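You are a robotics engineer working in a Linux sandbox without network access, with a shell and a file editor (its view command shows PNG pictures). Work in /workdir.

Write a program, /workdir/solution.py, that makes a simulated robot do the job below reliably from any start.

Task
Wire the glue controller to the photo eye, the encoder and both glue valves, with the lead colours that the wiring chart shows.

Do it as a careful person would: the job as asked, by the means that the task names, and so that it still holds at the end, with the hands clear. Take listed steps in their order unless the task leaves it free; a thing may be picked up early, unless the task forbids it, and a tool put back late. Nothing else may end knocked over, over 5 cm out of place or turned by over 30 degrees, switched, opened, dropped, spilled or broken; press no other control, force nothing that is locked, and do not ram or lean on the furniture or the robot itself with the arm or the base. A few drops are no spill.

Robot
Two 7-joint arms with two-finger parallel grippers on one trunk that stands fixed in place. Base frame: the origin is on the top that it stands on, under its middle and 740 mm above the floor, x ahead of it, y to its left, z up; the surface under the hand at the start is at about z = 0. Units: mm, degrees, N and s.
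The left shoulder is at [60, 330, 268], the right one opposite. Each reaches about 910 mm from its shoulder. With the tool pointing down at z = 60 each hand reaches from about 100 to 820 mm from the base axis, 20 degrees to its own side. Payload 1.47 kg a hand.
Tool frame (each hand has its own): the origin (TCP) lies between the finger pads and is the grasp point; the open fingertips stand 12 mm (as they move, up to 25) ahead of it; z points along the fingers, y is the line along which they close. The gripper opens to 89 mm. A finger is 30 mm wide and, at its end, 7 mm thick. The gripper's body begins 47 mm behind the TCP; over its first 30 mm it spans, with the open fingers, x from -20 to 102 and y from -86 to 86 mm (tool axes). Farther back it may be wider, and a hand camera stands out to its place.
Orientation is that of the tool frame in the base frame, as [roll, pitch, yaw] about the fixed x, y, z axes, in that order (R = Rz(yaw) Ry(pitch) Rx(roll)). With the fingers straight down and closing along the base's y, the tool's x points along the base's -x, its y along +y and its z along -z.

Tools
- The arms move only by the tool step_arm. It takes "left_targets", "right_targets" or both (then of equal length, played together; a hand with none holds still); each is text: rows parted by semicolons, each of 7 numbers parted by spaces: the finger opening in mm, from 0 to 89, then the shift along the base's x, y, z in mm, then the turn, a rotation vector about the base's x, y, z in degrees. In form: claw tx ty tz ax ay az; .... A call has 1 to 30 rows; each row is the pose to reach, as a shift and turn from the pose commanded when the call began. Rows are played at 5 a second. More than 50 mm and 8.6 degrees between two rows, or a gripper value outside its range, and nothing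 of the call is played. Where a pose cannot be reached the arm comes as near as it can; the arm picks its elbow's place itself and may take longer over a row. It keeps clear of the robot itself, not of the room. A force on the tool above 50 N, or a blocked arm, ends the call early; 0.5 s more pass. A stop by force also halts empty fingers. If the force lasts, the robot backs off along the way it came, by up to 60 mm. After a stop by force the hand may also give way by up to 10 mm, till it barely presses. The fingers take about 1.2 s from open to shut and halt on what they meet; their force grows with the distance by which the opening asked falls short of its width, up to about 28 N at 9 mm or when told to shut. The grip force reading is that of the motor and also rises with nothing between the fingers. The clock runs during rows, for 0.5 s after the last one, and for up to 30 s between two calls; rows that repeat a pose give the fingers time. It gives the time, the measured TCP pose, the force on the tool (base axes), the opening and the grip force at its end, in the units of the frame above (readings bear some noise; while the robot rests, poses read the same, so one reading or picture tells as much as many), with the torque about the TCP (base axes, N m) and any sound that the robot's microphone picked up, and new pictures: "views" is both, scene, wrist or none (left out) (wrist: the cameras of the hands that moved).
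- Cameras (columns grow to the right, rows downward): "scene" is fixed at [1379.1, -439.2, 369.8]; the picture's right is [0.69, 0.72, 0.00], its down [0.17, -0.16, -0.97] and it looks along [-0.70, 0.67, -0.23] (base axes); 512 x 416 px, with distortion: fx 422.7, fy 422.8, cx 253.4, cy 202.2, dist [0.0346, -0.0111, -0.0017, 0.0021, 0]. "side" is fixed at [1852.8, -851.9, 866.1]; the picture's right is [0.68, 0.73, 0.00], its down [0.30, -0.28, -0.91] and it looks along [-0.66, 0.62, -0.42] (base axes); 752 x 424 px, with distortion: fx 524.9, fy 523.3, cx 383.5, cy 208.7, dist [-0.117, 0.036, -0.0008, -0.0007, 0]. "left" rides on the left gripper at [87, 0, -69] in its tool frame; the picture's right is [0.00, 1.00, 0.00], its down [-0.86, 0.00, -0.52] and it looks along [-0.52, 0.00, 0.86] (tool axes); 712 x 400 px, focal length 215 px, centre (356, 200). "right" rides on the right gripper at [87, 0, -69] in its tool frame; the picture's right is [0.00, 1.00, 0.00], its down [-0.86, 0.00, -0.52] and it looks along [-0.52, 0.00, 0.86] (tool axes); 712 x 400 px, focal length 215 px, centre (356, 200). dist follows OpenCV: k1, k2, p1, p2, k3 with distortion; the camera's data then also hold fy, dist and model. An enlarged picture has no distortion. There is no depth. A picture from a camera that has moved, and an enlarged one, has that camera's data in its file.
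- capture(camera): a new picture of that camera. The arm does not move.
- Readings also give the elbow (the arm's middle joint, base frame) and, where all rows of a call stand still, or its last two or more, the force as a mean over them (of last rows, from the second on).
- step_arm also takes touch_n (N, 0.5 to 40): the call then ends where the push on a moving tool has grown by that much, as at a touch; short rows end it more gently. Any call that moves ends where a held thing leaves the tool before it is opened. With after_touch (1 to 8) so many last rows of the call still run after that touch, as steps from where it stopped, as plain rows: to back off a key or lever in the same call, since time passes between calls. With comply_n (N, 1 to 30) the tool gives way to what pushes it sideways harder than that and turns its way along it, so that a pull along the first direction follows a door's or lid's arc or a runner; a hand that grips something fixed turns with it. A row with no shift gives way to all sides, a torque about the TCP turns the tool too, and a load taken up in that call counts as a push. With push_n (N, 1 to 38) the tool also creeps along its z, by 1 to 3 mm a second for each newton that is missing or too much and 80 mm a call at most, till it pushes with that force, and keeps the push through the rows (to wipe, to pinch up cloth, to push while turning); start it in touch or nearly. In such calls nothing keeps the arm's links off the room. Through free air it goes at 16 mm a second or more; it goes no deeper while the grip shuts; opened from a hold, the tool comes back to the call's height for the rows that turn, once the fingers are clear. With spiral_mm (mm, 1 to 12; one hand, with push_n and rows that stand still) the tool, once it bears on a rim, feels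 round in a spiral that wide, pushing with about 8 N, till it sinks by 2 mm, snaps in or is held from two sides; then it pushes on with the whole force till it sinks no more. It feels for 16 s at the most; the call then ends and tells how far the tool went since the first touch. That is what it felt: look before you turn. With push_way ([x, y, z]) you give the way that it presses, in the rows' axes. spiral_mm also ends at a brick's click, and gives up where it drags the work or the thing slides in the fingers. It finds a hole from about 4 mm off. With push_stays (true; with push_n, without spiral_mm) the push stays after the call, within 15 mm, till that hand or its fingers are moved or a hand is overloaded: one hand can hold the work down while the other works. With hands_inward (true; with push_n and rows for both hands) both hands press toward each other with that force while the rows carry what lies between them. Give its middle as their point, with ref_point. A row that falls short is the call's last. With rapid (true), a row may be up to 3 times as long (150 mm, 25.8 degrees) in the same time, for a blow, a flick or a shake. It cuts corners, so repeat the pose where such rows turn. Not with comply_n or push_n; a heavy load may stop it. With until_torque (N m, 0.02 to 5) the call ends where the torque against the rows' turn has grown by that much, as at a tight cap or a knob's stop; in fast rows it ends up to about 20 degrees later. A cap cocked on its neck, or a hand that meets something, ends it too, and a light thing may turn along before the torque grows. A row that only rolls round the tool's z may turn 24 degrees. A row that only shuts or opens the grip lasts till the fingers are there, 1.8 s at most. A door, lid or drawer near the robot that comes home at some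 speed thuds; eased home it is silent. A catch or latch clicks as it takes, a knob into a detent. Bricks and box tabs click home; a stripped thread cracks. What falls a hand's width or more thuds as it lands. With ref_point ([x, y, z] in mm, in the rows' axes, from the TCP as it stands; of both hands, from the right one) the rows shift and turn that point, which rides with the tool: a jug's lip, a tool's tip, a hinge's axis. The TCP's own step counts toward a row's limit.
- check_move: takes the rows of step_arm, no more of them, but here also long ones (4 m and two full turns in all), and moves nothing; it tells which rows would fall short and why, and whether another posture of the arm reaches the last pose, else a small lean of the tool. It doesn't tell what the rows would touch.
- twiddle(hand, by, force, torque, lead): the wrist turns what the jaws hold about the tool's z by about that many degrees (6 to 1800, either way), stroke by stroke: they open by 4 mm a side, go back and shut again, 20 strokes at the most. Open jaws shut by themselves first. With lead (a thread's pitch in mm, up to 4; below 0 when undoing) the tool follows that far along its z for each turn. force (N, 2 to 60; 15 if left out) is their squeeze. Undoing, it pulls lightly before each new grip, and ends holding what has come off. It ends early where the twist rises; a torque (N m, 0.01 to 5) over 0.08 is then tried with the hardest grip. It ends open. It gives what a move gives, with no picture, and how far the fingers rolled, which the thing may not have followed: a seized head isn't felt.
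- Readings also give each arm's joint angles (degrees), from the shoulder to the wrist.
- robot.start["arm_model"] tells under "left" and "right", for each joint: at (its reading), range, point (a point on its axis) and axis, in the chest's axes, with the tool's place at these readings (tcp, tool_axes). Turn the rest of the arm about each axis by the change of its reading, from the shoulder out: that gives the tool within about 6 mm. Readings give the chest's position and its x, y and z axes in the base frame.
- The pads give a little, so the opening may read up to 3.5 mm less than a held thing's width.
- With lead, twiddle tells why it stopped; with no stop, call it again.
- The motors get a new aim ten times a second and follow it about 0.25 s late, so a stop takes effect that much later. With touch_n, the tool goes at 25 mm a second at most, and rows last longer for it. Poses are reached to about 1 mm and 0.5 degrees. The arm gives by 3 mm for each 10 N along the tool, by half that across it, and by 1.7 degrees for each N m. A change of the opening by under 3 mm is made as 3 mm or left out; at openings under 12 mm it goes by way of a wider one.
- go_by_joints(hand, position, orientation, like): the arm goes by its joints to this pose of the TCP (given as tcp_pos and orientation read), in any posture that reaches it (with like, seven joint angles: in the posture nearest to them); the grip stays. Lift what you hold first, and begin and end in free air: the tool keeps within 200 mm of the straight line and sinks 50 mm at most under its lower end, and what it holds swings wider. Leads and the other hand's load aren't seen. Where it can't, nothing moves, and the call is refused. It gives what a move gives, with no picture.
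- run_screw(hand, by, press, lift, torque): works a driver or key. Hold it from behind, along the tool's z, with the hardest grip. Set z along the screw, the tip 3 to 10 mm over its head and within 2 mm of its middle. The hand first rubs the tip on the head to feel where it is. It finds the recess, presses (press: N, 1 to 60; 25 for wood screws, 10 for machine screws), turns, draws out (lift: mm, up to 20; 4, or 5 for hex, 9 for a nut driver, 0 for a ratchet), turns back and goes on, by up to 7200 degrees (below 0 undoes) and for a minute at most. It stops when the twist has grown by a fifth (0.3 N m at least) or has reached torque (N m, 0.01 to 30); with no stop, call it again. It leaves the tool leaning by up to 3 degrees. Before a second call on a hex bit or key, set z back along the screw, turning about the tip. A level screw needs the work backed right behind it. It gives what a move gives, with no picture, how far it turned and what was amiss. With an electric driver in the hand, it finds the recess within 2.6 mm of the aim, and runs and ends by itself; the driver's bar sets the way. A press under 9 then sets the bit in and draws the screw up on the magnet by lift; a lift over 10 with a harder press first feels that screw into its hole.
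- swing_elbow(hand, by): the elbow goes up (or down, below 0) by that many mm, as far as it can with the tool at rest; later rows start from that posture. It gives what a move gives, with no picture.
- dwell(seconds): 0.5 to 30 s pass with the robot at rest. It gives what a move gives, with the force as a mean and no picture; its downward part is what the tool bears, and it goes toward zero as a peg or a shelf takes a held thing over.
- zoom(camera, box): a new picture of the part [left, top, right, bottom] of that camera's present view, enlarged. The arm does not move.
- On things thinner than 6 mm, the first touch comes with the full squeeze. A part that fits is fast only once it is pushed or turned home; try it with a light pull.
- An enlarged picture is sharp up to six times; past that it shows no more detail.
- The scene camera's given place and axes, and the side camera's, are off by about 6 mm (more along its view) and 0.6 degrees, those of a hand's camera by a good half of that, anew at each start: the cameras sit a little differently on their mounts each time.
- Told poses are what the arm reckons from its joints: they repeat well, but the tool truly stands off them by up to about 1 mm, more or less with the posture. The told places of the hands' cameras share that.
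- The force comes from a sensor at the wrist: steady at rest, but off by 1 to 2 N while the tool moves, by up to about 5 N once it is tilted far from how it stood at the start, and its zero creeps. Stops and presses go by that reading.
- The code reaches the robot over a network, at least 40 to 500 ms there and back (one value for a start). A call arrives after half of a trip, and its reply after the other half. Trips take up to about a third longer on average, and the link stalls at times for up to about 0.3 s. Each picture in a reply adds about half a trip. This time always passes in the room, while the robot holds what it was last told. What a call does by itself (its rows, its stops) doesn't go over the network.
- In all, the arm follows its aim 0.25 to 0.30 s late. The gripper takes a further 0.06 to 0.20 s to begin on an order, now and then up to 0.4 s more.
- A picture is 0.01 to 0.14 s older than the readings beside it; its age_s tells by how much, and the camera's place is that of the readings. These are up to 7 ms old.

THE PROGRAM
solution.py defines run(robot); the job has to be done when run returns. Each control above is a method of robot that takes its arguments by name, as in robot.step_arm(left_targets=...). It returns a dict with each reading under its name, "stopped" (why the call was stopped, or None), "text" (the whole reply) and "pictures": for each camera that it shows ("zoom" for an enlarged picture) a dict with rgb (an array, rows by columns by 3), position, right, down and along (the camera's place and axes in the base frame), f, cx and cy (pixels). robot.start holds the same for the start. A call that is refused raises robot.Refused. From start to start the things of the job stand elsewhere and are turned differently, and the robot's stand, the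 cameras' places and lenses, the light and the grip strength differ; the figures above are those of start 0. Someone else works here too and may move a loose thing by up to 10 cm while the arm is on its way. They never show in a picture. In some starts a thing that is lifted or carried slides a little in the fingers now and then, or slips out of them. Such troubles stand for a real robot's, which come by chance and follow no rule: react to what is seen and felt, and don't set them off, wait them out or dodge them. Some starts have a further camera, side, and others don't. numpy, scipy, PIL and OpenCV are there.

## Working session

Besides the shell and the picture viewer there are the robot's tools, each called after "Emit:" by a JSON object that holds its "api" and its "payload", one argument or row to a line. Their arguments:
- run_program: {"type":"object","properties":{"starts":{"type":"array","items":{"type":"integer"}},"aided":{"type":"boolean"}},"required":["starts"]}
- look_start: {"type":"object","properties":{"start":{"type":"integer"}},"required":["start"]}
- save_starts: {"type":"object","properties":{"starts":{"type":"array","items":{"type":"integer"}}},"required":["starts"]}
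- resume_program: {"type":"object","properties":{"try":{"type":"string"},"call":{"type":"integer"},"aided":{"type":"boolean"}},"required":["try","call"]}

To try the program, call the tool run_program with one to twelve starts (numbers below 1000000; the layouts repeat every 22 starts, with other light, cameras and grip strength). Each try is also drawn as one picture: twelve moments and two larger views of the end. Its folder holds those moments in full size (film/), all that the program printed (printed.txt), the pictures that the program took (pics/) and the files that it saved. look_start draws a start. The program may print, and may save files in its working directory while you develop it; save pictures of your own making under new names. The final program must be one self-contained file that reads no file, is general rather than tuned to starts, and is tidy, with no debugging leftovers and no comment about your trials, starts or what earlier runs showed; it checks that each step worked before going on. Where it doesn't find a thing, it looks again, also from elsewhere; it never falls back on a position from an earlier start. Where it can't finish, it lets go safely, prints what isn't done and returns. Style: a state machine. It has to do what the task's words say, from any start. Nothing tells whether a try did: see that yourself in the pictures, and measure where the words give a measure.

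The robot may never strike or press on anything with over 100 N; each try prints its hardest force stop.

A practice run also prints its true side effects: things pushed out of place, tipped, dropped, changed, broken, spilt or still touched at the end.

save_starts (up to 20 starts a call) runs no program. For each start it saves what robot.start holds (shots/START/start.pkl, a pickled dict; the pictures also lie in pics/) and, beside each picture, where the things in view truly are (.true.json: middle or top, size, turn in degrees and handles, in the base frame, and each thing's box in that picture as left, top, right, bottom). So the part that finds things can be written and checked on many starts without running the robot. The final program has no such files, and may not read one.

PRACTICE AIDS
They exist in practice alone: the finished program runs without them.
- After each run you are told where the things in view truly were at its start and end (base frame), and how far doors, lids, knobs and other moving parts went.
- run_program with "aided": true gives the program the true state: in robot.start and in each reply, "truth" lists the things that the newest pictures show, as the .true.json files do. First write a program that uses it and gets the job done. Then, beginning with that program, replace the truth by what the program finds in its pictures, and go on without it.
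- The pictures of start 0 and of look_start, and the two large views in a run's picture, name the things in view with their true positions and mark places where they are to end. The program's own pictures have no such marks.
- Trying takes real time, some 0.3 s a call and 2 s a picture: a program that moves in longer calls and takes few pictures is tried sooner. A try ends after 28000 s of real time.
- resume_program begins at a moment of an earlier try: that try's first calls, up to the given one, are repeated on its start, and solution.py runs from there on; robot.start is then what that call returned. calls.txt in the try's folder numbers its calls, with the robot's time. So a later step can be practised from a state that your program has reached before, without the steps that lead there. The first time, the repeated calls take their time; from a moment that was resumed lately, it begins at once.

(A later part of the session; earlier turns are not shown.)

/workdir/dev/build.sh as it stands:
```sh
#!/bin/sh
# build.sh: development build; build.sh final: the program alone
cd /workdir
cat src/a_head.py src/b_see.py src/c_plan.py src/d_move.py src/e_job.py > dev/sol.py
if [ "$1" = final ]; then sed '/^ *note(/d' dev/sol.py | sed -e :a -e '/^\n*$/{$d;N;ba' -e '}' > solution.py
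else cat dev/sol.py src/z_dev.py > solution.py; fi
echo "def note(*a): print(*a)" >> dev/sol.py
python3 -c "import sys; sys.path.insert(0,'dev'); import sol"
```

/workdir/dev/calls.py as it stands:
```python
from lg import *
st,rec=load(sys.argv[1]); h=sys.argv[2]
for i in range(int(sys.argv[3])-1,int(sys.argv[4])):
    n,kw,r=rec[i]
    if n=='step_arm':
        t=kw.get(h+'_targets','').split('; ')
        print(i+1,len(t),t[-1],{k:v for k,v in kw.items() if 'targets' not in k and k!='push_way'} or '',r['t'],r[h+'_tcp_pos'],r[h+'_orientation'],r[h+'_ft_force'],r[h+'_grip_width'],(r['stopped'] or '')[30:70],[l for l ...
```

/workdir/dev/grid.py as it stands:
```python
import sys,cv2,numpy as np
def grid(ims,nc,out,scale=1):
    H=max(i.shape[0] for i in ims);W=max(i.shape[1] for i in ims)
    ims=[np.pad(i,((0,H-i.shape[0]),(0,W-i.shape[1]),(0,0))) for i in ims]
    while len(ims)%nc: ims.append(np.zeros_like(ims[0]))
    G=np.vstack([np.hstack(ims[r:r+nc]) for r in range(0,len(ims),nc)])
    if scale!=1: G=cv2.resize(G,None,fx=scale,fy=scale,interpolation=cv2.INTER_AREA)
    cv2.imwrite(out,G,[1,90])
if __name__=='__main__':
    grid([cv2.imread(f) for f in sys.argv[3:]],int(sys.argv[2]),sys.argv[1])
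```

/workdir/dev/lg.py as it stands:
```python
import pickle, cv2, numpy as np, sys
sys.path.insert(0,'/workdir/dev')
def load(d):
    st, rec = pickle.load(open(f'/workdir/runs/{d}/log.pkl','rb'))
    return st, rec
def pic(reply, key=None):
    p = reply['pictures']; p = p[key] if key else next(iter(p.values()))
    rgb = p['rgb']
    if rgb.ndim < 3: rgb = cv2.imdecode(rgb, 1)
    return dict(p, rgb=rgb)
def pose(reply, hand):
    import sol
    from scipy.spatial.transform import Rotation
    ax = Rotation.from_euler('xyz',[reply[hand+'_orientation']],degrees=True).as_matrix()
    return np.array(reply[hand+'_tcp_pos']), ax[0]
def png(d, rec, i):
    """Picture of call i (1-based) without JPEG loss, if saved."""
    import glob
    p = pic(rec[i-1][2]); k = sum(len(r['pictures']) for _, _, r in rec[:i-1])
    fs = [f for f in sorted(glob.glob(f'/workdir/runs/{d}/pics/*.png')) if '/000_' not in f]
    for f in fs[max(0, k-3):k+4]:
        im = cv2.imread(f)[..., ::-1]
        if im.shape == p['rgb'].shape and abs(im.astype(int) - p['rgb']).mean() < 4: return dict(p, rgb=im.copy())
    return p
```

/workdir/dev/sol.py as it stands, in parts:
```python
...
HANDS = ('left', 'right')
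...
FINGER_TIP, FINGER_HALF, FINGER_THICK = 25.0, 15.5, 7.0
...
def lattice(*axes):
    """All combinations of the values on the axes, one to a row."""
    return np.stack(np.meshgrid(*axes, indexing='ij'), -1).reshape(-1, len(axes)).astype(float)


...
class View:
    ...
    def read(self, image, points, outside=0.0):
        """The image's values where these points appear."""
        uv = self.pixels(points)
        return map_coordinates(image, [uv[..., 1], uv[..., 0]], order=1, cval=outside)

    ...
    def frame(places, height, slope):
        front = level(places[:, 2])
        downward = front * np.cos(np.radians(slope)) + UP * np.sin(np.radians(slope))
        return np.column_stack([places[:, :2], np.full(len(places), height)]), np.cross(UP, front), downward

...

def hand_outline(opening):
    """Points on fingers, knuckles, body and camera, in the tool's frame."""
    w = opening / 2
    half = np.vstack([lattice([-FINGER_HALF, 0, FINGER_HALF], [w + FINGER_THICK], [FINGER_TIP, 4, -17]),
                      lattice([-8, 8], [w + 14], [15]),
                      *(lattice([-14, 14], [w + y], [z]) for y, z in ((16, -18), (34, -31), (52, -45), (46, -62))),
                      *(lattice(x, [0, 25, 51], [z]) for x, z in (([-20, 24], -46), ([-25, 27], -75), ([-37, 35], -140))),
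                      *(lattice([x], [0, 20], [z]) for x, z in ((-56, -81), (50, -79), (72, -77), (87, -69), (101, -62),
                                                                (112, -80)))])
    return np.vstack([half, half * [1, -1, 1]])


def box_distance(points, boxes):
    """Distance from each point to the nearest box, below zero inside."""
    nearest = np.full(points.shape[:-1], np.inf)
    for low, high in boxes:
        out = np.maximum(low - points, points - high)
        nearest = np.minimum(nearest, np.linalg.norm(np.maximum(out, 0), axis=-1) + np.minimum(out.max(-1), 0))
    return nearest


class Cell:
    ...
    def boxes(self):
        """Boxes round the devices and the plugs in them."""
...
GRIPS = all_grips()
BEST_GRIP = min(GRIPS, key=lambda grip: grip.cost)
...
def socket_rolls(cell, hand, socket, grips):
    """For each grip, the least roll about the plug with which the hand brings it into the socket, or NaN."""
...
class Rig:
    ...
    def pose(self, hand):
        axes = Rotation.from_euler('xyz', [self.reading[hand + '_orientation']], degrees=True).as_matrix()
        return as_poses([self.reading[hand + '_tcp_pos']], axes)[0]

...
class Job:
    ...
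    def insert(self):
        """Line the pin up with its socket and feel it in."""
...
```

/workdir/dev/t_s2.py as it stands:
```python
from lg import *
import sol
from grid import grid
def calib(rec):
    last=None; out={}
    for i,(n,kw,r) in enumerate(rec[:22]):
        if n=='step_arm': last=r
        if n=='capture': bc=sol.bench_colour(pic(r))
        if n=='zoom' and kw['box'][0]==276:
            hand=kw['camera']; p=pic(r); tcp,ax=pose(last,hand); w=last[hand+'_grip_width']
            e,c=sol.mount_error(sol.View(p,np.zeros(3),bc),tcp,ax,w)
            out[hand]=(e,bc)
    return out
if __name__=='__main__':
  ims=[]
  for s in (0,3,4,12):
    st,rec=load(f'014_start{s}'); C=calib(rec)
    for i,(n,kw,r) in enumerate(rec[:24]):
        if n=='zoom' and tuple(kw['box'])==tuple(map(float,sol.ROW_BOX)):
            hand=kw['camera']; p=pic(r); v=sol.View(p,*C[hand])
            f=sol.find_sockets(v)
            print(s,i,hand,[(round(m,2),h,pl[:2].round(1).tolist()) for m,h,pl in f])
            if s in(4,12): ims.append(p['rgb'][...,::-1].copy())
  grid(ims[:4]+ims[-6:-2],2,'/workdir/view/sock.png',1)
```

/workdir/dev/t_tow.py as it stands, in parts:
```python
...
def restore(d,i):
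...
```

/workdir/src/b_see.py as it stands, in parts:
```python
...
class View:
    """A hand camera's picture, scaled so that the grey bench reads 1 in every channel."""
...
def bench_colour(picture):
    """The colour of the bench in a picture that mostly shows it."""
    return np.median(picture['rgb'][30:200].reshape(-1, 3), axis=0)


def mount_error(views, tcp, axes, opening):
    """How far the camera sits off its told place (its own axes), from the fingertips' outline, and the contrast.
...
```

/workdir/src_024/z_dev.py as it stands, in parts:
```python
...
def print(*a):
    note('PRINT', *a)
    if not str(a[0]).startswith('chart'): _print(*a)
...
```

View /workdir/view/show.png

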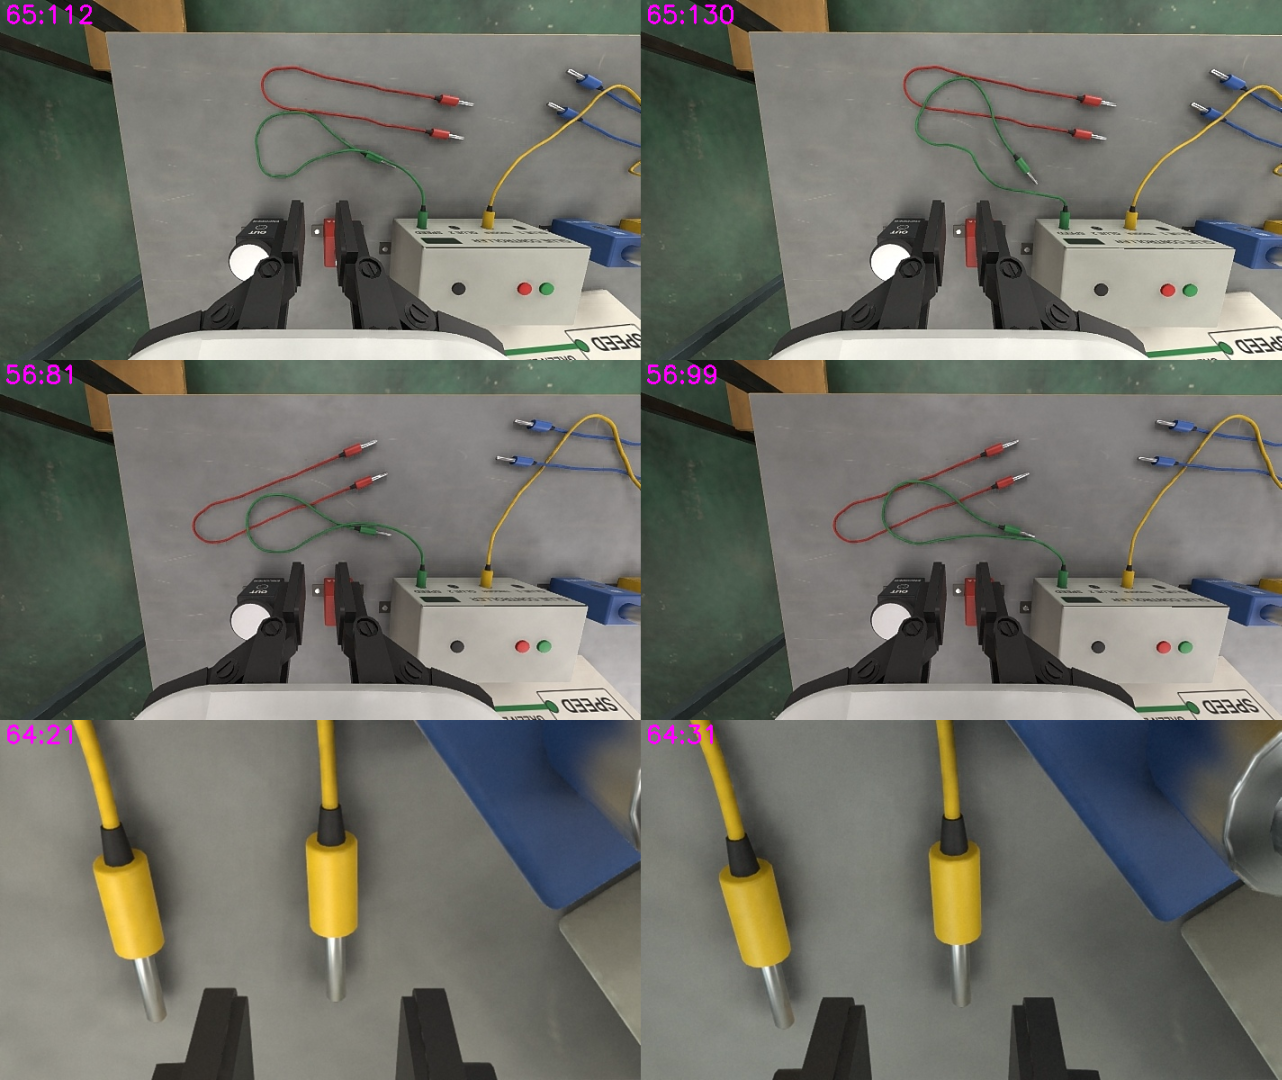

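```bash
cd /workdir/dev; cat > t_touch2.py <<'EOF'
from lg import *
import sol, t_tow, re
from sol import *
np.set_printoptions(suppress=True,precision=1)
for a in sys.argv[1:]:
    d,i,ref=a.split(':'); i=int(i); ref=int(ref)
    st,rec=load(d)
    T=open(f'/workdir/runs/{d}/notes.txt').read()
    sv=[int(x) for x in re.findall(r'\[(\d+)\] loose',T) if int(x)<i][-1]
    j=t_tow.restore(d,sv)
    a,b=rec[ref-1][2],rec[i-1][2]; h='left' if 'left_targets' in rec[i-1][1] else 'right'
    p,ax=pose(b,h)
    print(i,p,b[h+'_orientation'],b[h+'_ft_force'],b[h+'_moment'],'ref',a[h+'_ft_force'],a[h+'_moment'], b[h+'_grip_width'])
    F=np.array(b[h+'_ft_force'])-a[h+'_ft_force']; M=np.array(b[h+'_moment'])-a[h+'_moment']
    r=np.cross(F,M)/(F@F)*1000
    for t in np.arange(-20,160,20):
        q=r+t*F/np.linalg.norm(F); print('   base',(p+q).round(),'tool',(q@ax).round())
    o=hand_outline(26); pts=p+o@ax.T; dist=box_distance(pts,j.cell.boxes()); k=np.argsort(dist)[:3]; print(o[k],pts[k],dist[k]); print(j.cell.sockets['VALVE B'])
EOF
python3 t_touch2.py 029_start64:35:32; python3 calls.py 029_start64 left 22 26 | cut -c1-200;  python3 calls.py 029_start64 right 32 37 | cut -c1-200
```

```text
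22 1 26.00 -9.45 6.70 -35.03 -2.35 -3.24 2.00  37.7 [602.6, -40.3, 71.7] [175.8, 4.3, -125.5] [-0.4, -0.4, -0.7] 25.6  
24 1 26.00 -0.44 2.52 -25.87 0.00 0.00 0.00  40.1 [603.7, -37.8, 47.1] [175.9, 4.3, -125.5] [-0.4, -0.3, 0.6] 25.6  
25 4 26.00 -0.32 1.84 -16.99 0.00 0.00 0.00 {'touch_n': 6} 42.0 [602.8, -36.5, 33.8] [175.8, 4.2, -125.6] [-0.6, 0.3, 0.5] 25.6 the force on the tool changed by as much 
26 3 26.00 1.02 -6.12 59.68 0.00 0.00 0.00  43.7 [603.1, -42.8, 94.1] [175.9, 4.3, -125.5] [-0.3, -0.4, 0.1] 25.6  
32 1 26.00 -7.00 3.58 -34.57 0.00 -0.00 2.00  59.0 [606.3, -43.5, 72.3] [172.1, 4.0, -125.7] [0.1, -0.1, -0.4] 25.6  
33 1 26.00 -1.92 3.56 -25.68 0.00 -0.00 0.00  60.2 [604.3, -40.3, 45.8] [172.0, 3.9, -125.8] [0.0, -0.6, -0.2] 25.6  
34 4 26.00 -1.40 2.60 -16.43 -0.00 0.00 -0.00 {'touch_n': 6} 61.9 [603.0, -37.7, 31.9] [172.0, 4.0, -125.7] [-0.8, -0.8, 2.5] 25.6  
35 1 26.00 0.00 0.00 -4.38 0.00 0.00 0.00  63.0 [603.1, -37.6, 31.9] [172.0, 4.1, -125.8] [-6.1, -3.7, 11.0] 25.6  
36 1 0.00 0.00 0.00 0.00 0.00 0.00 0.00  64.9 [603.0, -37.5, 31.9] [171.8, 4.2, -125.8] [-6.4, -3.6, 11.4] 13.2  
37 4 0.00 5.90 -10.94 81.08 0.00 -0.00 0.00 {'touch_n': 12} 69.9 [608.1, -49.0, 106.2] [171.9, 4.1, -125.8] [0.3, -0.3, -0.1] 13.2  Traceback (most recent call last):
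  File "/workdir/dev/t_touch2.py", line 10, in <module>
    j=t_tow.restore(d,sv)
  File "/workdir/dev/t_tow.py", line 7, in restore
    st,rec=load(d); C=calib(rec)
                      ~~~~~^^^^^
  File "/workdir/dev/t_s2.py", line 11, in calib
    e,c=sol.mount_error(sol.View(p,np.zeros(3),bc),tcp,ax,w)
        ~~~~~~~~~~~~~~~^^^^^^^^^^^^^^^^^^^^^^^^^^^^^^^^^^^^^
  File "/workdir/dev/sol.py", line 150, in mount_error
    view, brightest = views[-1], np.minimum(np.max([v.value for v in views], axis=0), 0.9)
                      ~~~~~^^^^
TypeError: 'View' object is not subscriptable
```

```bash
cd /workdir/dev; python3 - <<'EOF'
s=open('t_s2.py').read()
a=s.index('def calib'); b=s.index("if __name__")
s=s[:a]+'''def calib(rec):
    last=None; out={}; V={'left':[],'right':[]}; bc={}; P={}
    for i,(n,kw,r) in enumerate(rec[:22]):
        if n=='step_arm': last=r
        if n=='capture' and kw['camera'] not in bc: bc[kw['camera']]=sol.bench_colour(pic(r))
        if n=='zoom' and kw['box'][0]==276:
            hand=kw['camera']; V[hand].append(sol.View(pic(r),np.zeros(3),bc[hand])); P[hand]=(*pose(last,hand),last[hand+'_grip_width'])
    return {h:(sol.mount_error(V[h],*P[h])[0],bc[h]) for h in V}
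'''+s[b:]
open('t_s2.py','w').write(s)
EOF
python3 t_touch2.py 029_start64:35:32
```

```text
35 [603.1 -37.6  31.9] [172.0, 4.1, -125.8] [-6.1, -3.7, 11.0] [0.05, 0.17, -0.01] ref [0.1, -0.1, -0.4] [0.0, 0.02, 0.0] 25.6
   base [603. -29.  11.] tool [-5.  2. 22.]
   base [594. -35.  28.] tool [3. 8. 5.]
   base [585. -40.  45.] tool [ 12.  15. -12.]
   base [575. -45.  62.] tool [ 20.  22. -28.]
   base [566. -51.  79.] tool [ 29.  29. -45.]
   base [557. -56.  95.] tool [ 37.  35. -62.]
   base [548. -62. 112.] tool [ 46.  42. -79.]
   base [539. -67. 129.] tool [ 54.  49. -96.]
   base [529. -72. 146.] tool [  63.   56. -113.]
[[ 24.  51. -46.]
 [ 24.  25. -46.]
 [ 14.  29. -18.]] [[551.1 -34.3  82.7]
 [572.2 -49.1  79.1]
 [572.8 -34.9  52.7]] [2.5 4.  5. ]
[568.2 -64.8  45. ]
```

```bash
cd /workdir/dev; cat > /tmp/t.py <<'EOF'
import sys; sys.path.insert(0,'/workdir/dev')
from lg import *
import sol, t_tow
from sol import *
np.set_printoptions(suppress=True,precision=1)
d='029_start64'; st,rec=load(d); j=t_tow.restore(d,19)
for i,h in ((25,'left'),(35,'right')):
    p,ax=pose(rec[i-1][2],h)
    o=np.vstack([lattice([x],np.arange(-51,52,4),[z]) for x,z in zip(np.linspace(24,27,8),np.linspace(-46,-75,8))])
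    pts=p+o@ax.T; dist=box_distance(pts,j.cell.boxes()); k=np.argsort(dist)[:3]; print(o[k],pts[k],dist[k])
    s=j.cell.sockets['VALVE B']; corners=s*[1,1,0]+np.array([[0,28,97],[0,14,97],[0,0,97],[-14,28,97],[-27,0,125],[-27,0,110]]); print(((corners-p)@ax))
EOF
python3 /tmp/t.py; ls /workdir/view | head -50
```

```text
[[ 24.9  33.  -54.3]
 [ 24.4  33.  -50.1]
 [ 24.   33.  -46. ]] [[562.4 -43.2  88.4]
 [562.6 -42.4  84.3]
 [562.8 -41.6  80.2]] [-5.8 -5.6 -4.8]
[[ 15.7  32.6 -62.3]
 [ 27.1  24.5 -63.7]
 [ 38.4  16.5 -65.2]
 [ 23.8  44.  -62.1]
 [ 52.   40.5 -92.5]
 [ 53.1  39.4 -77.6]]
[[ 24.4  37.  -50.1]
 [ 24.9  37.  -54.3]
 [ 24.   37.  -46. ]] [[562.5 -43.2  84.8]
 [562.5 -44.1  88.9]
 [562.5 -42.3  80.8]] [-5.7 -5.7 -5.5]
[[ 15.1  37.7 -61.7]
 [ 26.4  29.7 -63.6]
 [ 37.7  21.7 -65.6]
 [ 23.2  49.1 -60.7]
 [ 51.5  47.5 -91.3]
 [ 52.5  45.4 -76.5]]
a.jpg
a.png
b.jpg
cal.png
m_left_0.jpg
m_left_1.jpg
m_left_2.jpg
m_right_0.jpg
m_right_1.jpg
m_right_2.jpg
m_scene_0.jpg
m_scene_1.jpg
m_scene_2.jpg
m_side_0.jpg
m_side_1.jpg
m_side_2.jpg
show.png
sock.png
```

```bash
cd /workdir; python3 - <<'EOF'
f='src/c_plan.py'; s=open(f).read()
a=s.index('def hand_outline'); b=s.index('def box_distance')
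s=s[:a]+'''def hand_outline(opening):
    """Points on fingers, knuckles, body and camera, in the tool's frame."""
    w = opening / 2
    knuckles = ((16, -18), (34, -31), (52, -45), (46, -62))
    body = (([-20, 24], -46, 6), ([-23, 25], -60, 5), ([-25, 27], -75, 5), ([-37, 35], -140, 3))
    camera = ((-56, -81), (50, -79), (72, -77), (87, -69), (101, -62), (112, -80))
    half = np.vstack([lattice([-FINGER_HALF, 0, FINGER_HALF], [w + FINGER_THICK], [FINGER_TIP, 4, -17]),
                      lattice([-8, 8], [w + 14], [15]),
                      *(lattice([-14, 14], [w + y], [z]) for y, z in knuckles),
                      *(lattice(x, np.linspace(0, 51, count), [z]) for x, z, count in body),
                      *(lattice([x], [0, 20], [z]) for x, z in camera)])
    return np.vstack([half, half[half[:, 1] > 0] * [1, -1, 1]])


'''+s[b:]
open(f,'w').write(s)
EOF
sh dev/build.sh; cat > /tmp/t.py <<'EOF'
import sys; sys.path.insert(0,'/workdir/dev')
from lg import *
import sol, t_tow
from sol import *
print(len(hand_outline(20)))
for d in ('024_start53','024_start45'):
    j=t_tow.restore(d,17); c=j.cell
    out=[]
    for n in c.sockets:
        c.filled=set(c.sockets)-{n}
        for h in HANDS:
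            r=socket_rolls(c,h,n,GRIPS); b=r[GRIPS.index(BEST_GRIP)]
            if np.isfinite(r).any(): out.append(f'{n}/{h[0]}:{b:.0f}({np.isfinite(r).sum()})')
    print(*out)
EOF
python3 /tmp/t.py
```

```text
124
GLUE 1/l:0(26) GLUE 1/r:-22(25) TRIGGER/l:0(26) TRIGGER/r:-32(18) GLUE 2/l:0(26) SPEED/l:0(26) VALVE A/l:0(36) PHOTO EYE/l:22(36) PHOTO EYE/r:0(36) VALVE B/l:0(36) VALVE B/r:0(36) ENCODER/l:0(36)
GLUE 1/l:0(26) GLUE 1/r:-12(26) TRIGGER/l:0(26) TRIGGER/r:-22(25) GLUE 2/l:0(26) GLUE 2/r:-32(18) SPEED/l:0(26) VALVE A/l:0(36) PHOTO EYE/l:32(20) PHOTO EYE/r:0(36) VALVE B/l:12(36) VALVE B/r:0(36) ENCODER/l:0(36)
```

Emit:
{"api": "run_program", "payload": {
  "starts": [59,69,70,71,72,73,74,75,76,77,78,80]
}}

```text
start 59: the program ran to its end; ended at 644 s after 371 calls; force stops 0; side effects: none; picture: runs/030_start59/film.png
truly, at the start (base frame, mm): yellow lead middle [674.0, -74.0, 3.0]; yellow plug middle [605.0, 99.0, 7.0], turned -135.0 degrees; yellow plug middle [660.0, 112.0, 7.0], turned 11.0 degrees; green lead middle [673.0, 483.0, 3.0]; green plug middle [575.0, 316.0, 7.0], turned -32.0 degrees; green plug middle [630.0, 311.0, 7.0], turned -16.0 degrees; red lead middle [689.0, 322.0, 3.0]; red plug middle [719.0, 139.0, 7.0], turned -159.0 degrees; red plug middle [773.0, 156.0, 7.0], turned -153.0 degrees; blue lead middle [831.0, -168.0, 3.0]; blue plug middle [762.0, 5.0, 7.0], turned 11.0 degrees; blue plug middle [816.0, 17.0, 7.0], turned -64.0 degrees; wiring chart middle [274.0, -26.0, 133.0], turned 89.0 degrees
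truly, at the end (base frame, mm): yellow lead middle [703.0, -44.0, 17.0]; yellow plug middle [569.0, 123.0, 45.0], turned -90.0 degrees; yellow plug middle [569.0, -195.0, 45.0], turned -83.0 degrees; green lead middle [581.0, 556.0, 36.0]; green plug middle [491.0, 392.0, 12.0], turned 117.0 degrees; green plug middle [569.0, 495.0, 45.0], turned 91.0 degrees; red lead middle [688.0, 325.0, 3.0]; red plug middle [718.0, 144.0, 7.0], turned -152.0 degrees; red plug middle [773.0, 156.0, 7.0], turned -156.0 degrees; blue lead middle [844.0, -162.0, 3.0]; blue plug middle [762.0, 6.0, 7.0], turned 32.0 degrees; blue plug middle [816.0, 17.0, 7.0], turned -46.0 degrees; wiring chart middle [274.0, -26.0, 133.0], turned 89.0 degrees
Setback: a pose is out of reach
Setback: a pose is out of reach
Setback: a pose is out of reach
Setback: a pose is out of reach
Setback: a pose is out of reach
Setback: a pose is out of reach
Setback: a pose is out of reach
Setback: a pose is out of reach
Setback: a pose is out of reach
Setback: a pose is out of reach
Setback: a pose is out of reach
Setback: a pose is out of reach
Setback: a pose is out of reach
Setback: a pose is out of reach
Setback: a pose is out of reach
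Setback: a pose is out of reach
Setback: a pose is out of reach
Setback: a pose is out of reach
Setback: a pose is out of reach
Setback: a pose is out of reach
Setback: a pose is out of reach
Setback: a pose is out of reach
Setback: a pose is out of reach
Setback: a pose is out of reach
Setback: a pose is out of reach
Setback: a pose is out of reach
Setback: a pose is out of reach
Setback: a pose is out of reach
Setback: a pose is out of reach
Setback: a pose is out of reach
Setback: a pose is out of reach
Setback: a pose is out of reach
Setback: a pose is out of reach
Setback: a pose is out of reach
Setback: a pose is out of reach
Setback: a pose is out of reach
Not done: GLUE 1 to VALVE A, GLUE 2 to VALVE B, SPEED to ENCODER

start 69: the program ran to its end; ended at 450 s after 241 calls; force stops 0; side effects: none; picture: runs/030_start69/film.png
truly, at the start (base frame, mm): yellow lead middle [753.0, 1.0, 4.0]; yellow plug middle [636.0, 143.0, 7.0], turned -151.0 degrees; yellow plug middle [682.0, 175.0, 7.0], turned 29.0 degrees; green lead middle [597.0, 467.0, 43.0]; green plug middle [604.0, 305.0, 7.0], turned 11.0 degrees; green plug middle [659.0, 320.0, 7.0], turned -165.0 degrees; red lead middle [688.0, 564.0, 3.0]; red plug middle [755.0, 391.0, 7.0], turned -148.0 degrees; red plug middle [803.0, 418.0, 7.0], turned -145.0 degrees; blue lead middle [775.0, 23.0, 4.0]; blue plug middle [789.0, 203.0, 7.0], turned -6.0 degrees; blue plug middle [843.0, 202.0, 7.0], turned -18.0 degrees; wiring chart middle [312.0, -5.0, 133.0], turned 91.0 degrees
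truly, at the end (base frame, mm): yellow lead middle [695.0, 8.0, 16.0]; yellow plug middle [569.0, 173.0, 45.0], turned -87.0 degrees; yellow plug middle [569.0, -145.0, 45.0], turned 89.0 degrees; green lead middle [724.0, 445.0, 21.0]; green plug middle [569.0, 545.0, 45.0], turned -90.0 degrees; green plug middle [569.0, 281.0, 45.0], turned -90.0 degrees; red lead middle [735.0, 269.0, 16.0]; red plug middle [569.0, 415.0, 45.0], turned -97.0 degrees; red plug middle [569.0, 119.0, 45.0], turned 94.0 degrees; blue lead middle [690.0, 63.0, 18.0]; blue plug middle [569.0, 227.0, 45.0], turned 88.0 degrees; blue plug middle [569.0, -15.0, 45.0], turned 91.0 degrees
All four leads are plugged in.

start 70: the program ran to its end; ended at 462 s after 252 calls; force stops 0; side effects: none; picture: runs/030_start70/film.png
truly, at the start (base frame, mm): yellow lead middle [633.0, -45.0, 3.0]; yellow plug middle [638.0, 145.0, 7.0], turned -157.0 degrees; yellow plug middle [687.0, 116.0, 7.0], turned -32.0 degrees; green lead middle [649.0, 472.0, 3.0]; green plug middle [639.0, 292.0, 7.0], turned -175.0 degrees; green plug middle [698.0, 286.0, 7.0], turned -169.0 degrees; red lead middle [712.0, 502.0, 3.0]; red plug middle [768.0, 330.0, 7.0], turned -164.0 degrees; red plug middle [822.0, 347.0, 7.0], turned -149.0 degrees; blue lead middle [794.0, -110.0, 3.0]; blue plug middle [791.0, 76.0, 7.0], turned -10.0 degrees; blue plug middle [847.0, 68.0, 7.0], turned -60.0 degrees; wiring chart middle [295.0, 126.0, 76.0], turned 89.0 degrees
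truly, at the end (base frame, mm): yellow lead middle [689.0, -47.0, 14.0]; yellow plug middle [569.0, 123.0, 45.0], turned -88.0 degrees; yellow plug middle [569.0, -195.0, 45.0], turned 90.0 degrees; green lead middle [710.0, 366.0, 16.0]; green plug middle [569.0, 231.0, 45.0], turned 92.0 degrees; green plug middle [569.0, 495.0, 45.0], turned -93.0 degrees; red lead middle [729.0, 247.0, 15.0]; red plug middle [569.0, 365.0, 45.0], turned -92.0 degrees; red plug middle [569.0, 69.0, 45.0], turned 92.0 degrees; blue lead middle [648.0, -6.0, 24.0]; blue plug middle [569.0, 177.0, 45.0], turned 89.0 degrees; blue plug middle [569.0, -65.0, 45.0], turned 90.0 degrees
All four leads are plugged in.

start 71: the program ran to its end; ended at 439 s after 243 calls; force stops 0; side effects: none; picture: runs/030_start71/film.png
truly, at the start (base frame, mm): yellow lead middle [690.0, -199.0, 4.0]; yellow plug middle [612.0, -32.0, 7.0], turned 10.0 degrees; yellow plug middle [664.0, -14.0, 7.0], turned -179.0 degrees; green lead middle [661.0, 421.0, 3.0]; green plug middle [649.0, 232.0, 7.0], turned -46.0 degrees; green plug middle [701.0, 252.0, 7.0], turned -156.0 degrees; red lead middle [776.0, 505.0, 3.0]; red plug middle [758.0, 320.0, 7.0], turned -175.0 degrees; red plug middle [814.0, 323.0, 7.0], turned -172.0 degrees; blue lead middle [702.0, -126.0, 4.0]; blue plug middle [750.0, 53.0, 7.0], turned -24.0 degrees; blue plug middle [798.0, 33.0, 7.0], turned -21.0 degrees; wiring chart middle [316.0, 87.0, 133.0], turned 99.0 degrees
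truly, at the end (base frame, mm): yellow lead middle [694.0, -28.0, 16.0]; yellow plug middle [569.0, -195.0, 45.0], turned -90.0 degrees; yellow plug middle [569.0, 123.0, 45.0], turned -90.0 degrees; green lead middle [703.0, 379.0, 16.0]; green plug middle [569.0, 231.0, 45.0], turned -94.0 degrees; green plug middle [569.0, 495.0, 45.0], turned 91.0 degrees; red lead middle [735.0, 216.0, 16.0]; red plug middle [569.0, 365.0, 45.0], turned 95.0 degrees; red plug middle [569.0, 69.0, 45.0], turned 92.0 degrees; blue lead middle [723.0, 30.0, 19.0]; blue plug middle [569.0, -65.0, 45.0], turned 89.0 degrees; blue plug middle [569.0, 177.0, 45.0], turned 91.0 degrees
All four leads are plugged in.

start 72: the program ran to its end; ended at 547 s after 296 calls; force stops 0; side effects: none; picture: runs/030_start72/film.png
truly, at the start (base frame, mm): yellow lead middle [620.0, -147.0, 3.0]; yellow plug middle [586.0, 39.0, 7.0], turned -144.0 degrees; yellow plug middle [639.0, 21.0, 7.0], turned -21.0 degrees; green lead middle [670.0, 366.0, 4.0]; green plug middle [604.0, 191.0, 7.0], turned 169.0 degrees; green plug middle [659.0, 181.0, 7.0], turned 169.0 degrees; red lead middle [732.0, 481.0, 3.0]; red plug middle [773.0, 301.0, 7.0], turned 0.0 degrees; red plug middle [822.0, 318.0, 7.0], turned -155.0 degrees; blue lead middle [858.0, -120.0, -1.0]; blue plug middle [778.0, 47.0, 7.0], turned 17.0 degrees; blue plug middle [833.0, 65.0, 7.0], turned 17.0 degrees; wiring chart middle [311.0, -11.0, 133.0], turned 88.0 degrees
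truly, at the end (base frame, mm): yellow lead middle [723.0, -11.0, 17.0]; yellow plug middle [569.0, -195.0, 45.0], turned -89.0 degrees; yellow plug middle [569.0, 123.0, 45.0], turned -89.0 degrees; green lead middle [651.0, 422.0, 19.0]; green plug middle [569.0, 495.0, 45.0], turned 87.0 degrees; green plug middle [569.0, 231.0, 45.0], turned -108.0 degrees; red lead middle [734.0, 219.0, 15.0]; red plug middle [569.0, 365.0, 45.0], turned -95.0 degrees; red plug middle [569.0, 69.0, 45.0], turned 92.0 degrees; blue lead middle [739.0, 35.0, 16.0]; blue plug middle [569.0, -65.0, 45.0], turned 89.0 degrees; blue plug middle [569.0, 177.0, 45.0], turned 90.0 degrees
All four leads are plugged in.

start 73: the program ran to its end; ended at 439 s after 240 calls; force stops 0; side effects: none; picture: runs/030_start73/film.png
truly, at the start (base frame, mm): yellow lead middle [641.0, -207.0, 3.0]; yellow plug middle [638.0, -17.0, 7.0], turned -160.0 degrees; yellow plug middle [688.0, -44.0, 7.0], turned -29.0 degrees; green lead middle [744.0, 400.0, 4.0]; green plug middle [635.0, 249.0, 7.0], turned -20.0 degrees; green plug middle [685.0, 224.0, 7.0], turned 54.0 degrees; red lead middle [690.0, 298.0, 3.0]; red plug middle [639.0, 119.0, 7.0], turned 176.0 degrees; red plug middle [695.0, 113.0, 7.0], turned 176.0 degrees; blue lead middle [749.0, -140.0, 3.0]; blue plug middle [781.0, 43.0, 7.0], turned -20.0 degrees; blue plug middle [834.0, 26.0, 7.0], turned -69.0 degrees; wiring chart middle [293.0, -25.0, 133.0], turned 89.0 degrees
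truly, at the end (base frame, mm): yellow lead middle [624.0, -87.0, 14.0]; yellow plug middle [569.0, 123.0, 45.0], turned 89.0 degrees; yellow plug middle [569.0, -195.0, 45.0], turned 90.0 degrees; green lead middle [718.0, 362.0, 17.0]; green plug middle [569.0, 231.0, 45.0], turned 127.0 degrees; green plug middle [569.0, 495.0, 45.0], turned -94.0 degrees; red lead middle [670.0, 250.0, 18.0]; red plug middle [569.0, 69.0, 45.0], turned -111.0 degrees; red plug middle [569.0, 365.0, 45.0], turned 88.0 degrees; blue lead middle [637.0, -16.0, 20.0]; blue plug middle [569.0, 177.0, 45.0], turned 90.0 degrees; blue plug middle [569.0, -65.0, 45.0], turned 89.0 degrees
All four leads are plugged in.

start 74: the program ran to its end; ended at 448 s after 241 calls; force stops 0; side effects: none; picture: runs/030_start74/film.png
truly, at the start (base frame, mm): yellow lead middle [692.0, -53.0, 3.0]; yellow plug middle [626.0, 121.0, 7.0], turned -136.0 degrees; yellow plug middle [681.0, 133.0, 7.0], turned 10.0 degrees; green lead middle [639.0, 490.0, 3.0]; green plug middle [652.0, 301.0, 7.0], turned -47.0 degrees; green plug middle [698.0, 332.0, 7.0], turned -143.0 degrees; red lead middle [771.0, 485.0, 3.0]; red plug middle [753.0, 300.0, 7.0], turned -175.0 degrees; red plug middle [809.0, 303.0, 7.0], turned -172.0 degrees; blue lead middle [818.0, -31.0, 3.0]; blue plug middle [742.0, 139.0, 7.0], turned 13.0 degrees; blue plug middle [795.0, 154.0, 7.0], turned -36.0 degrees; wiring chart middle [313.0, 59.0, 133.0], turned 95.0 degrees
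truly, at the end (base frame, mm): yellow lead middle [700.0, -39.0, 16.0]; yellow plug middle [569.0, 123.0, 45.0], turned -83.0 degrees; yellow plug middle [569.0, -195.0, 45.0], turned 90.0 degrees; green lead middle [707.0, 375.0, 16.0]; green plug middle [569.0, 231.0, 45.0], turned 93.0 degrees; green plug middle [569.0, 495.0, 45.0], turned 90.0 degrees; red lead middle [717.0, 232.0, 21.0]; red plug middle [569.0, 365.0, 45.0], turned 92.0 degrees; red plug middle [569.0, 69.0, 45.0], turned 90.0 degrees; blue lead middle [724.0, 59.0, 16.0]; blue plug middle [569.0, 177.0, 45.0], turned -90.0 degrees; blue plug middle [569.0, -65.0, 45.0], turned 90.0 degrees
All four leads are plugged in.

start 75: the program ran to its end; ended at 400 s after 222 calls; force stops 0; side effects: none; picture: runs/030_start75/film.png
truly, at the start (base frame, mm): yellow lead middle [656.0, -87.0, 3.0]; yellow plug middle [634.0, 102.0, 7.0], turned -158.0 degrees; yellow plug middle [687.0, 84.0, 7.0], turned -20.0 degrees; green lead middle [769.0, 462.0, 3.0]; green plug middle [657.0, 316.0, 7.0], turned 159.0 degrees; green plug middle [705.0, 286.0, 7.0], turned 157.0 degrees; red lead middle [742.0, 484.0, 4.0]; red plug middle [763.0, 299.0, 7.0], turned 36.0 degrees; red plug middle [818.0, 316.0, 7.0], turned -168.0 degrees; blue lead middle [770.0, -137.0, 3.0]; blue plug middle [738.0, 46.0, 7.0], turned -1.0 degrees; blue plug middle [794.0, 48.0, 7.0], turned -51.0 degrees; wiring chart middle [315.0, 140.0, 133.0], turned 101.0 degrees
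truly, at the end (base frame, mm): yellow lead middle [726.0, 39.0, 17.0]; yellow plug middle [569.0, -145.0, 45.0], turned 88.0 degrees; yellow plug middle [569.0, 173.0, 45.0], turned 87.0 degrees; green lead middle [697.0, 378.0, 16.0]; green plug middle [569.0, 281.0, 45.0], turned 92.0 degrees; green plug middle [569.0, 545.0, 45.0], turned 91.0 degrees; red lead middle [720.0, 311.0, 18.0]; red plug middle [569.0, 415.0, 45.0], turned 91.0 degrees; red plug middle [569.0, 119.0, 45.0], turned 91.0 degrees; blue lead middle [738.0, 83.0, 16.0]; blue plug middle [569.0, -15.0, 45.0], turned 88.0 degrees; blue plug middle [569.0, 227.0, 45.0], turned -91.0 degrees
All four leads are plugged in.

start 76: the program ran to its end; ended at 469 s after 256 calls; force stops 0; side effects: none; picture: runs/030_start76/film.png
truly, at the start (base frame, mm): yellow lead middle [680.0, -163.0, 3.0]; yellow plug middle [613.0, 14.0, 7.0], turned -165.0 degrees; yellow plug middle [666.0, 18.0, 7.0], turned -176.0 degrees; green lead middle [648.0, 476.0, 3.0]; green plug middle [642.0, 287.0, 7.0], turned -53.0 degrees; green plug middle [692.0, 312.0, 7.0], turned -150.0 degrees; red lead middle [804.0, 402.0, 3.0]; red plug middle [753.0, 223.0, 7.0], turned 175.0 degrees; red plug middle [809.0, 216.0, 7.0], turned 178.0 degrees; blue lead middle [736.0, -181.0, 3.0]; blue plug middle [737.0, 5.0, 7.0], turned -4.0 degrees; blue plug middle [792.0, -3.0, 7.0], turned -10.0 degrees; wiring chart middle [336.0, -26.0, 133.0], turned 105.0 degrees
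truly, at the end (base frame, mm): yellow lead middle [729.0, -24.0, 19.0]; yellow plug middle [569.0, -195.0, 45.0], turned -89.0 degrees; yellow plug middle [569.0, 123.0, 45.0], turned -81.0 degrees; green lead middle [702.0, 380.0, 15.0]; green plug middle [569.0, 231.0, 45.0], turned 93.0 degrees; green plug middle [569.0, 495.0, 45.0], turned 90.0 degrees; red lead middle [734.0, 218.0, 16.0]; red plug middle [569.0, 365.0, 45.0], turned 91.0 degrees; red plug middle [569.0, 69.0, 45.0], turned 92.0 degrees; blue lead middle [737.0, 30.0, 18.0]; blue plug middle [570.0, -65.0, 45.0], turned -88.0 degrees; blue plug middle [569.0, 177.0, 45.0], turned -91.0 degrees
Setback: the fingers came down on something
All four leads are plugged in.

start 77: the program ran to its end; ended at 494 s after 240 calls; force stops 0; side effects: none; picture: runs/030_start77/film.png
truly, at the start (base frame, mm): yellow lead middle [613.0, -203.0, 3.0]; yellow plug middle [617.0, -15.0, 7.0], turned -152.0 degrees; yellow plug middle [663.0, -49.0, 7.0], turned -38.0 degrees; green lead middle [627.0, 468.0, 2.0]; green plug middle [628.0, 281.0, 7.0], turned 2.0 degrees; green plug middle [683.0, 295.0, 7.0], turned -164.0 degrees; red lead middle [741.0, 430.0, 3.0]; red plug middle [731.0, 244.0, 7.0], turned -172.0 degrees; red plug middle [787.0, 249.0, 7.0], turned -170.0 degrees; blue lead middle [836.0, -118.0, 2.0]; blue plug middle [744.0, 44.0, 7.0], turned 21.0 degrees; blue plug middle [796.0, 64.0, 7.0], turned 21.0 degrees; wiring chart middle [285.0, -12.0, 133.0], turned 91.0 degrees
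truly, at the end (base frame, mm): yellow lead middle [726.0, -12.0, 17.0]; yellow plug middle [569.0, -195.0, 45.0], turned -88.0 degrees; yellow plug middle [570.0, 123.0, 45.0], turned 89.0 degrees; green lead middle [650.0, 432.0, 16.0]; green plug middle [569.0, 231.0, 45.0], turned 92.0 degrees; green plug middle [569.0, 495.0, 45.0], turned 93.0 degrees; red lead middle [735.0, 220.0, 16.0]; red plug middle [569.0, 365.0, 45.0], turned 92.0 degrees; red plug middle [569.0, 69.0, 45.0], turned -93.0 degrees; blue lead middle [739.0, 33.0, 16.0]; blue plug middle [569.0, -65.0, 45.0], turned 90.0 degrees; blue plug middle [570.0, 177.0, 45.0], turned -90.0 degrees
All four leads are plugged in.

start 78: the program ran to its end; ended at 584 s after 241 calls; force stops 0; side effects: none; picture: runs/030_start78/film.png
truly, at the start (base frame, mm): yellow lead middle [721.0, -109.0, 3.0]; yellow plug middle [674.0, 63.0, 7.0], turned 6.0 degrees; yellow plug middle [716.0, 77.0, 7.0], turned -10.0 degrees; green lead middle [613.0, 481.0, 4.0]; green plug middle [604.0, 293.0, 7.0], turned 13.0 degrees; green plug middle [657.0, 312.0, 7.0], turned -158.0 degrees; red lead middle [701.0, 497.0, 3.0]; red plug middle [741.0, 315.0, 7.0], turned -156.0 degrees; red plug middle [793.0, 335.0, 7.0], turned -154.0 degrees; blue lead middle [774.0, -133.0, 3.0]; blue plug middle [772.0, 53.0, 7.0], turned 174.0 degrees; blue plug middle [830.0, 45.0, 7.0], turned -14.0 degrees; wiring chart middle [297.0, 81.0, 133.0], turned 93.0 degrees
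truly, at the end (base frame, mm): yellow lead middle [731.0, -21.0, 17.0]; yellow plug middle [569.0, -195.0, 45.0], turned 89.0 degrees; yellow plug middle [569.0, 123.0, 45.0], turned -82.0 degrees; green lead middle [627.0, 438.0, 39.0]; green plug middle [569.0, 231.0, 45.0], turned -91.0 degrees; green plug middle [572.0, 495.0, 45.0], turned -91.0 degrees; red lead middle [734.0, 221.0, 15.0]; red plug middle [569.0, 365.0, 45.0], turned 91.0 degrees; red plug middle [569.0, 69.0, 45.0], turned 93.0 degrees; blue lead middle [735.0, 21.0, 16.0]; blue plug middle [569.0, -65.0, 45.0], turned 89.0 degrees; blue plug middle [569.0, 177.0, 45.0], turned -89.0 degrees
Setback: a move was stopped: stopped in row 3 (left hand): the force on the tool changed by as much as was asked; the commanded pose now lies on the row's line, as far along as the tool got
All four leads are plugged in.

start 80: the program ran to its end; ended at 415 s after 231 calls; force stops 0; side effects: none; picture: runs/030_start80/film.png
truly, at the start (base frame, mm): yellow lead middle [671.0, -170.0, 3.0]; yellow plug middle [619.0, 13.0, 7.0], turned -172.0 degrees; yellow plug middle [675.0, 12.0, 7.0], turned -174.0 degrees; green lead middle [671.0, 473.0, 3.0]; green plug middle [658.0, 286.0, 7.0], turned 11.0 degrees; green plug middle [717.0, 294.0, 7.0], turned -171.0 degrees; red lead middle [705.0, 366.0, 4.0]; red plug middle [752.0, 187.0, 7.0], turned -157.0 degrees; red plug middle [804.0, 207.0, 7.0], turned 24.0 degrees; blue lead middle [712.0, -207.0, 5.0]; blue plug middle [745.0, -27.0, 7.0], turned 168.0 degrees; blue plug middle [802.0, -42.0, 7.0], turned 159.0 degrees; wiring chart middle [313.0, -5.0, 133.0], turned 99.0 degrees
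truly, at the end (base frame, mm): yellow lead middle [726.0, -15.0, 18.0]; yellow plug middle [569.0, -195.0, 45.0], turned -89.0 degrees; yellow plug middle [569.0, 123.0, 45.0], turned -87.0 degrees; green lead middle [632.0, 419.0, 15.0]; green plug middle [569.0, 231.0, 45.0], turned -91.0 degrees; green plug middle [569.0, 495.0, 45.0], turned 95.0 degrees; red lead middle [642.0, 292.0, 26.0]; red plug middle [569.0, 69.0, 45.0], turned 91.0 degrees; red plug middle [569.0, 365.0, 45.0], turned 90.0 degrees; blue lead middle [738.0, 37.0, 18.0]; blue plug middle [569.0, -65.0, 45.0], turned 89.0 degrees; blue plug middle [569.0, 177.0, 45.0], turned -90.0 degrees
All four leads are plugged in.
```

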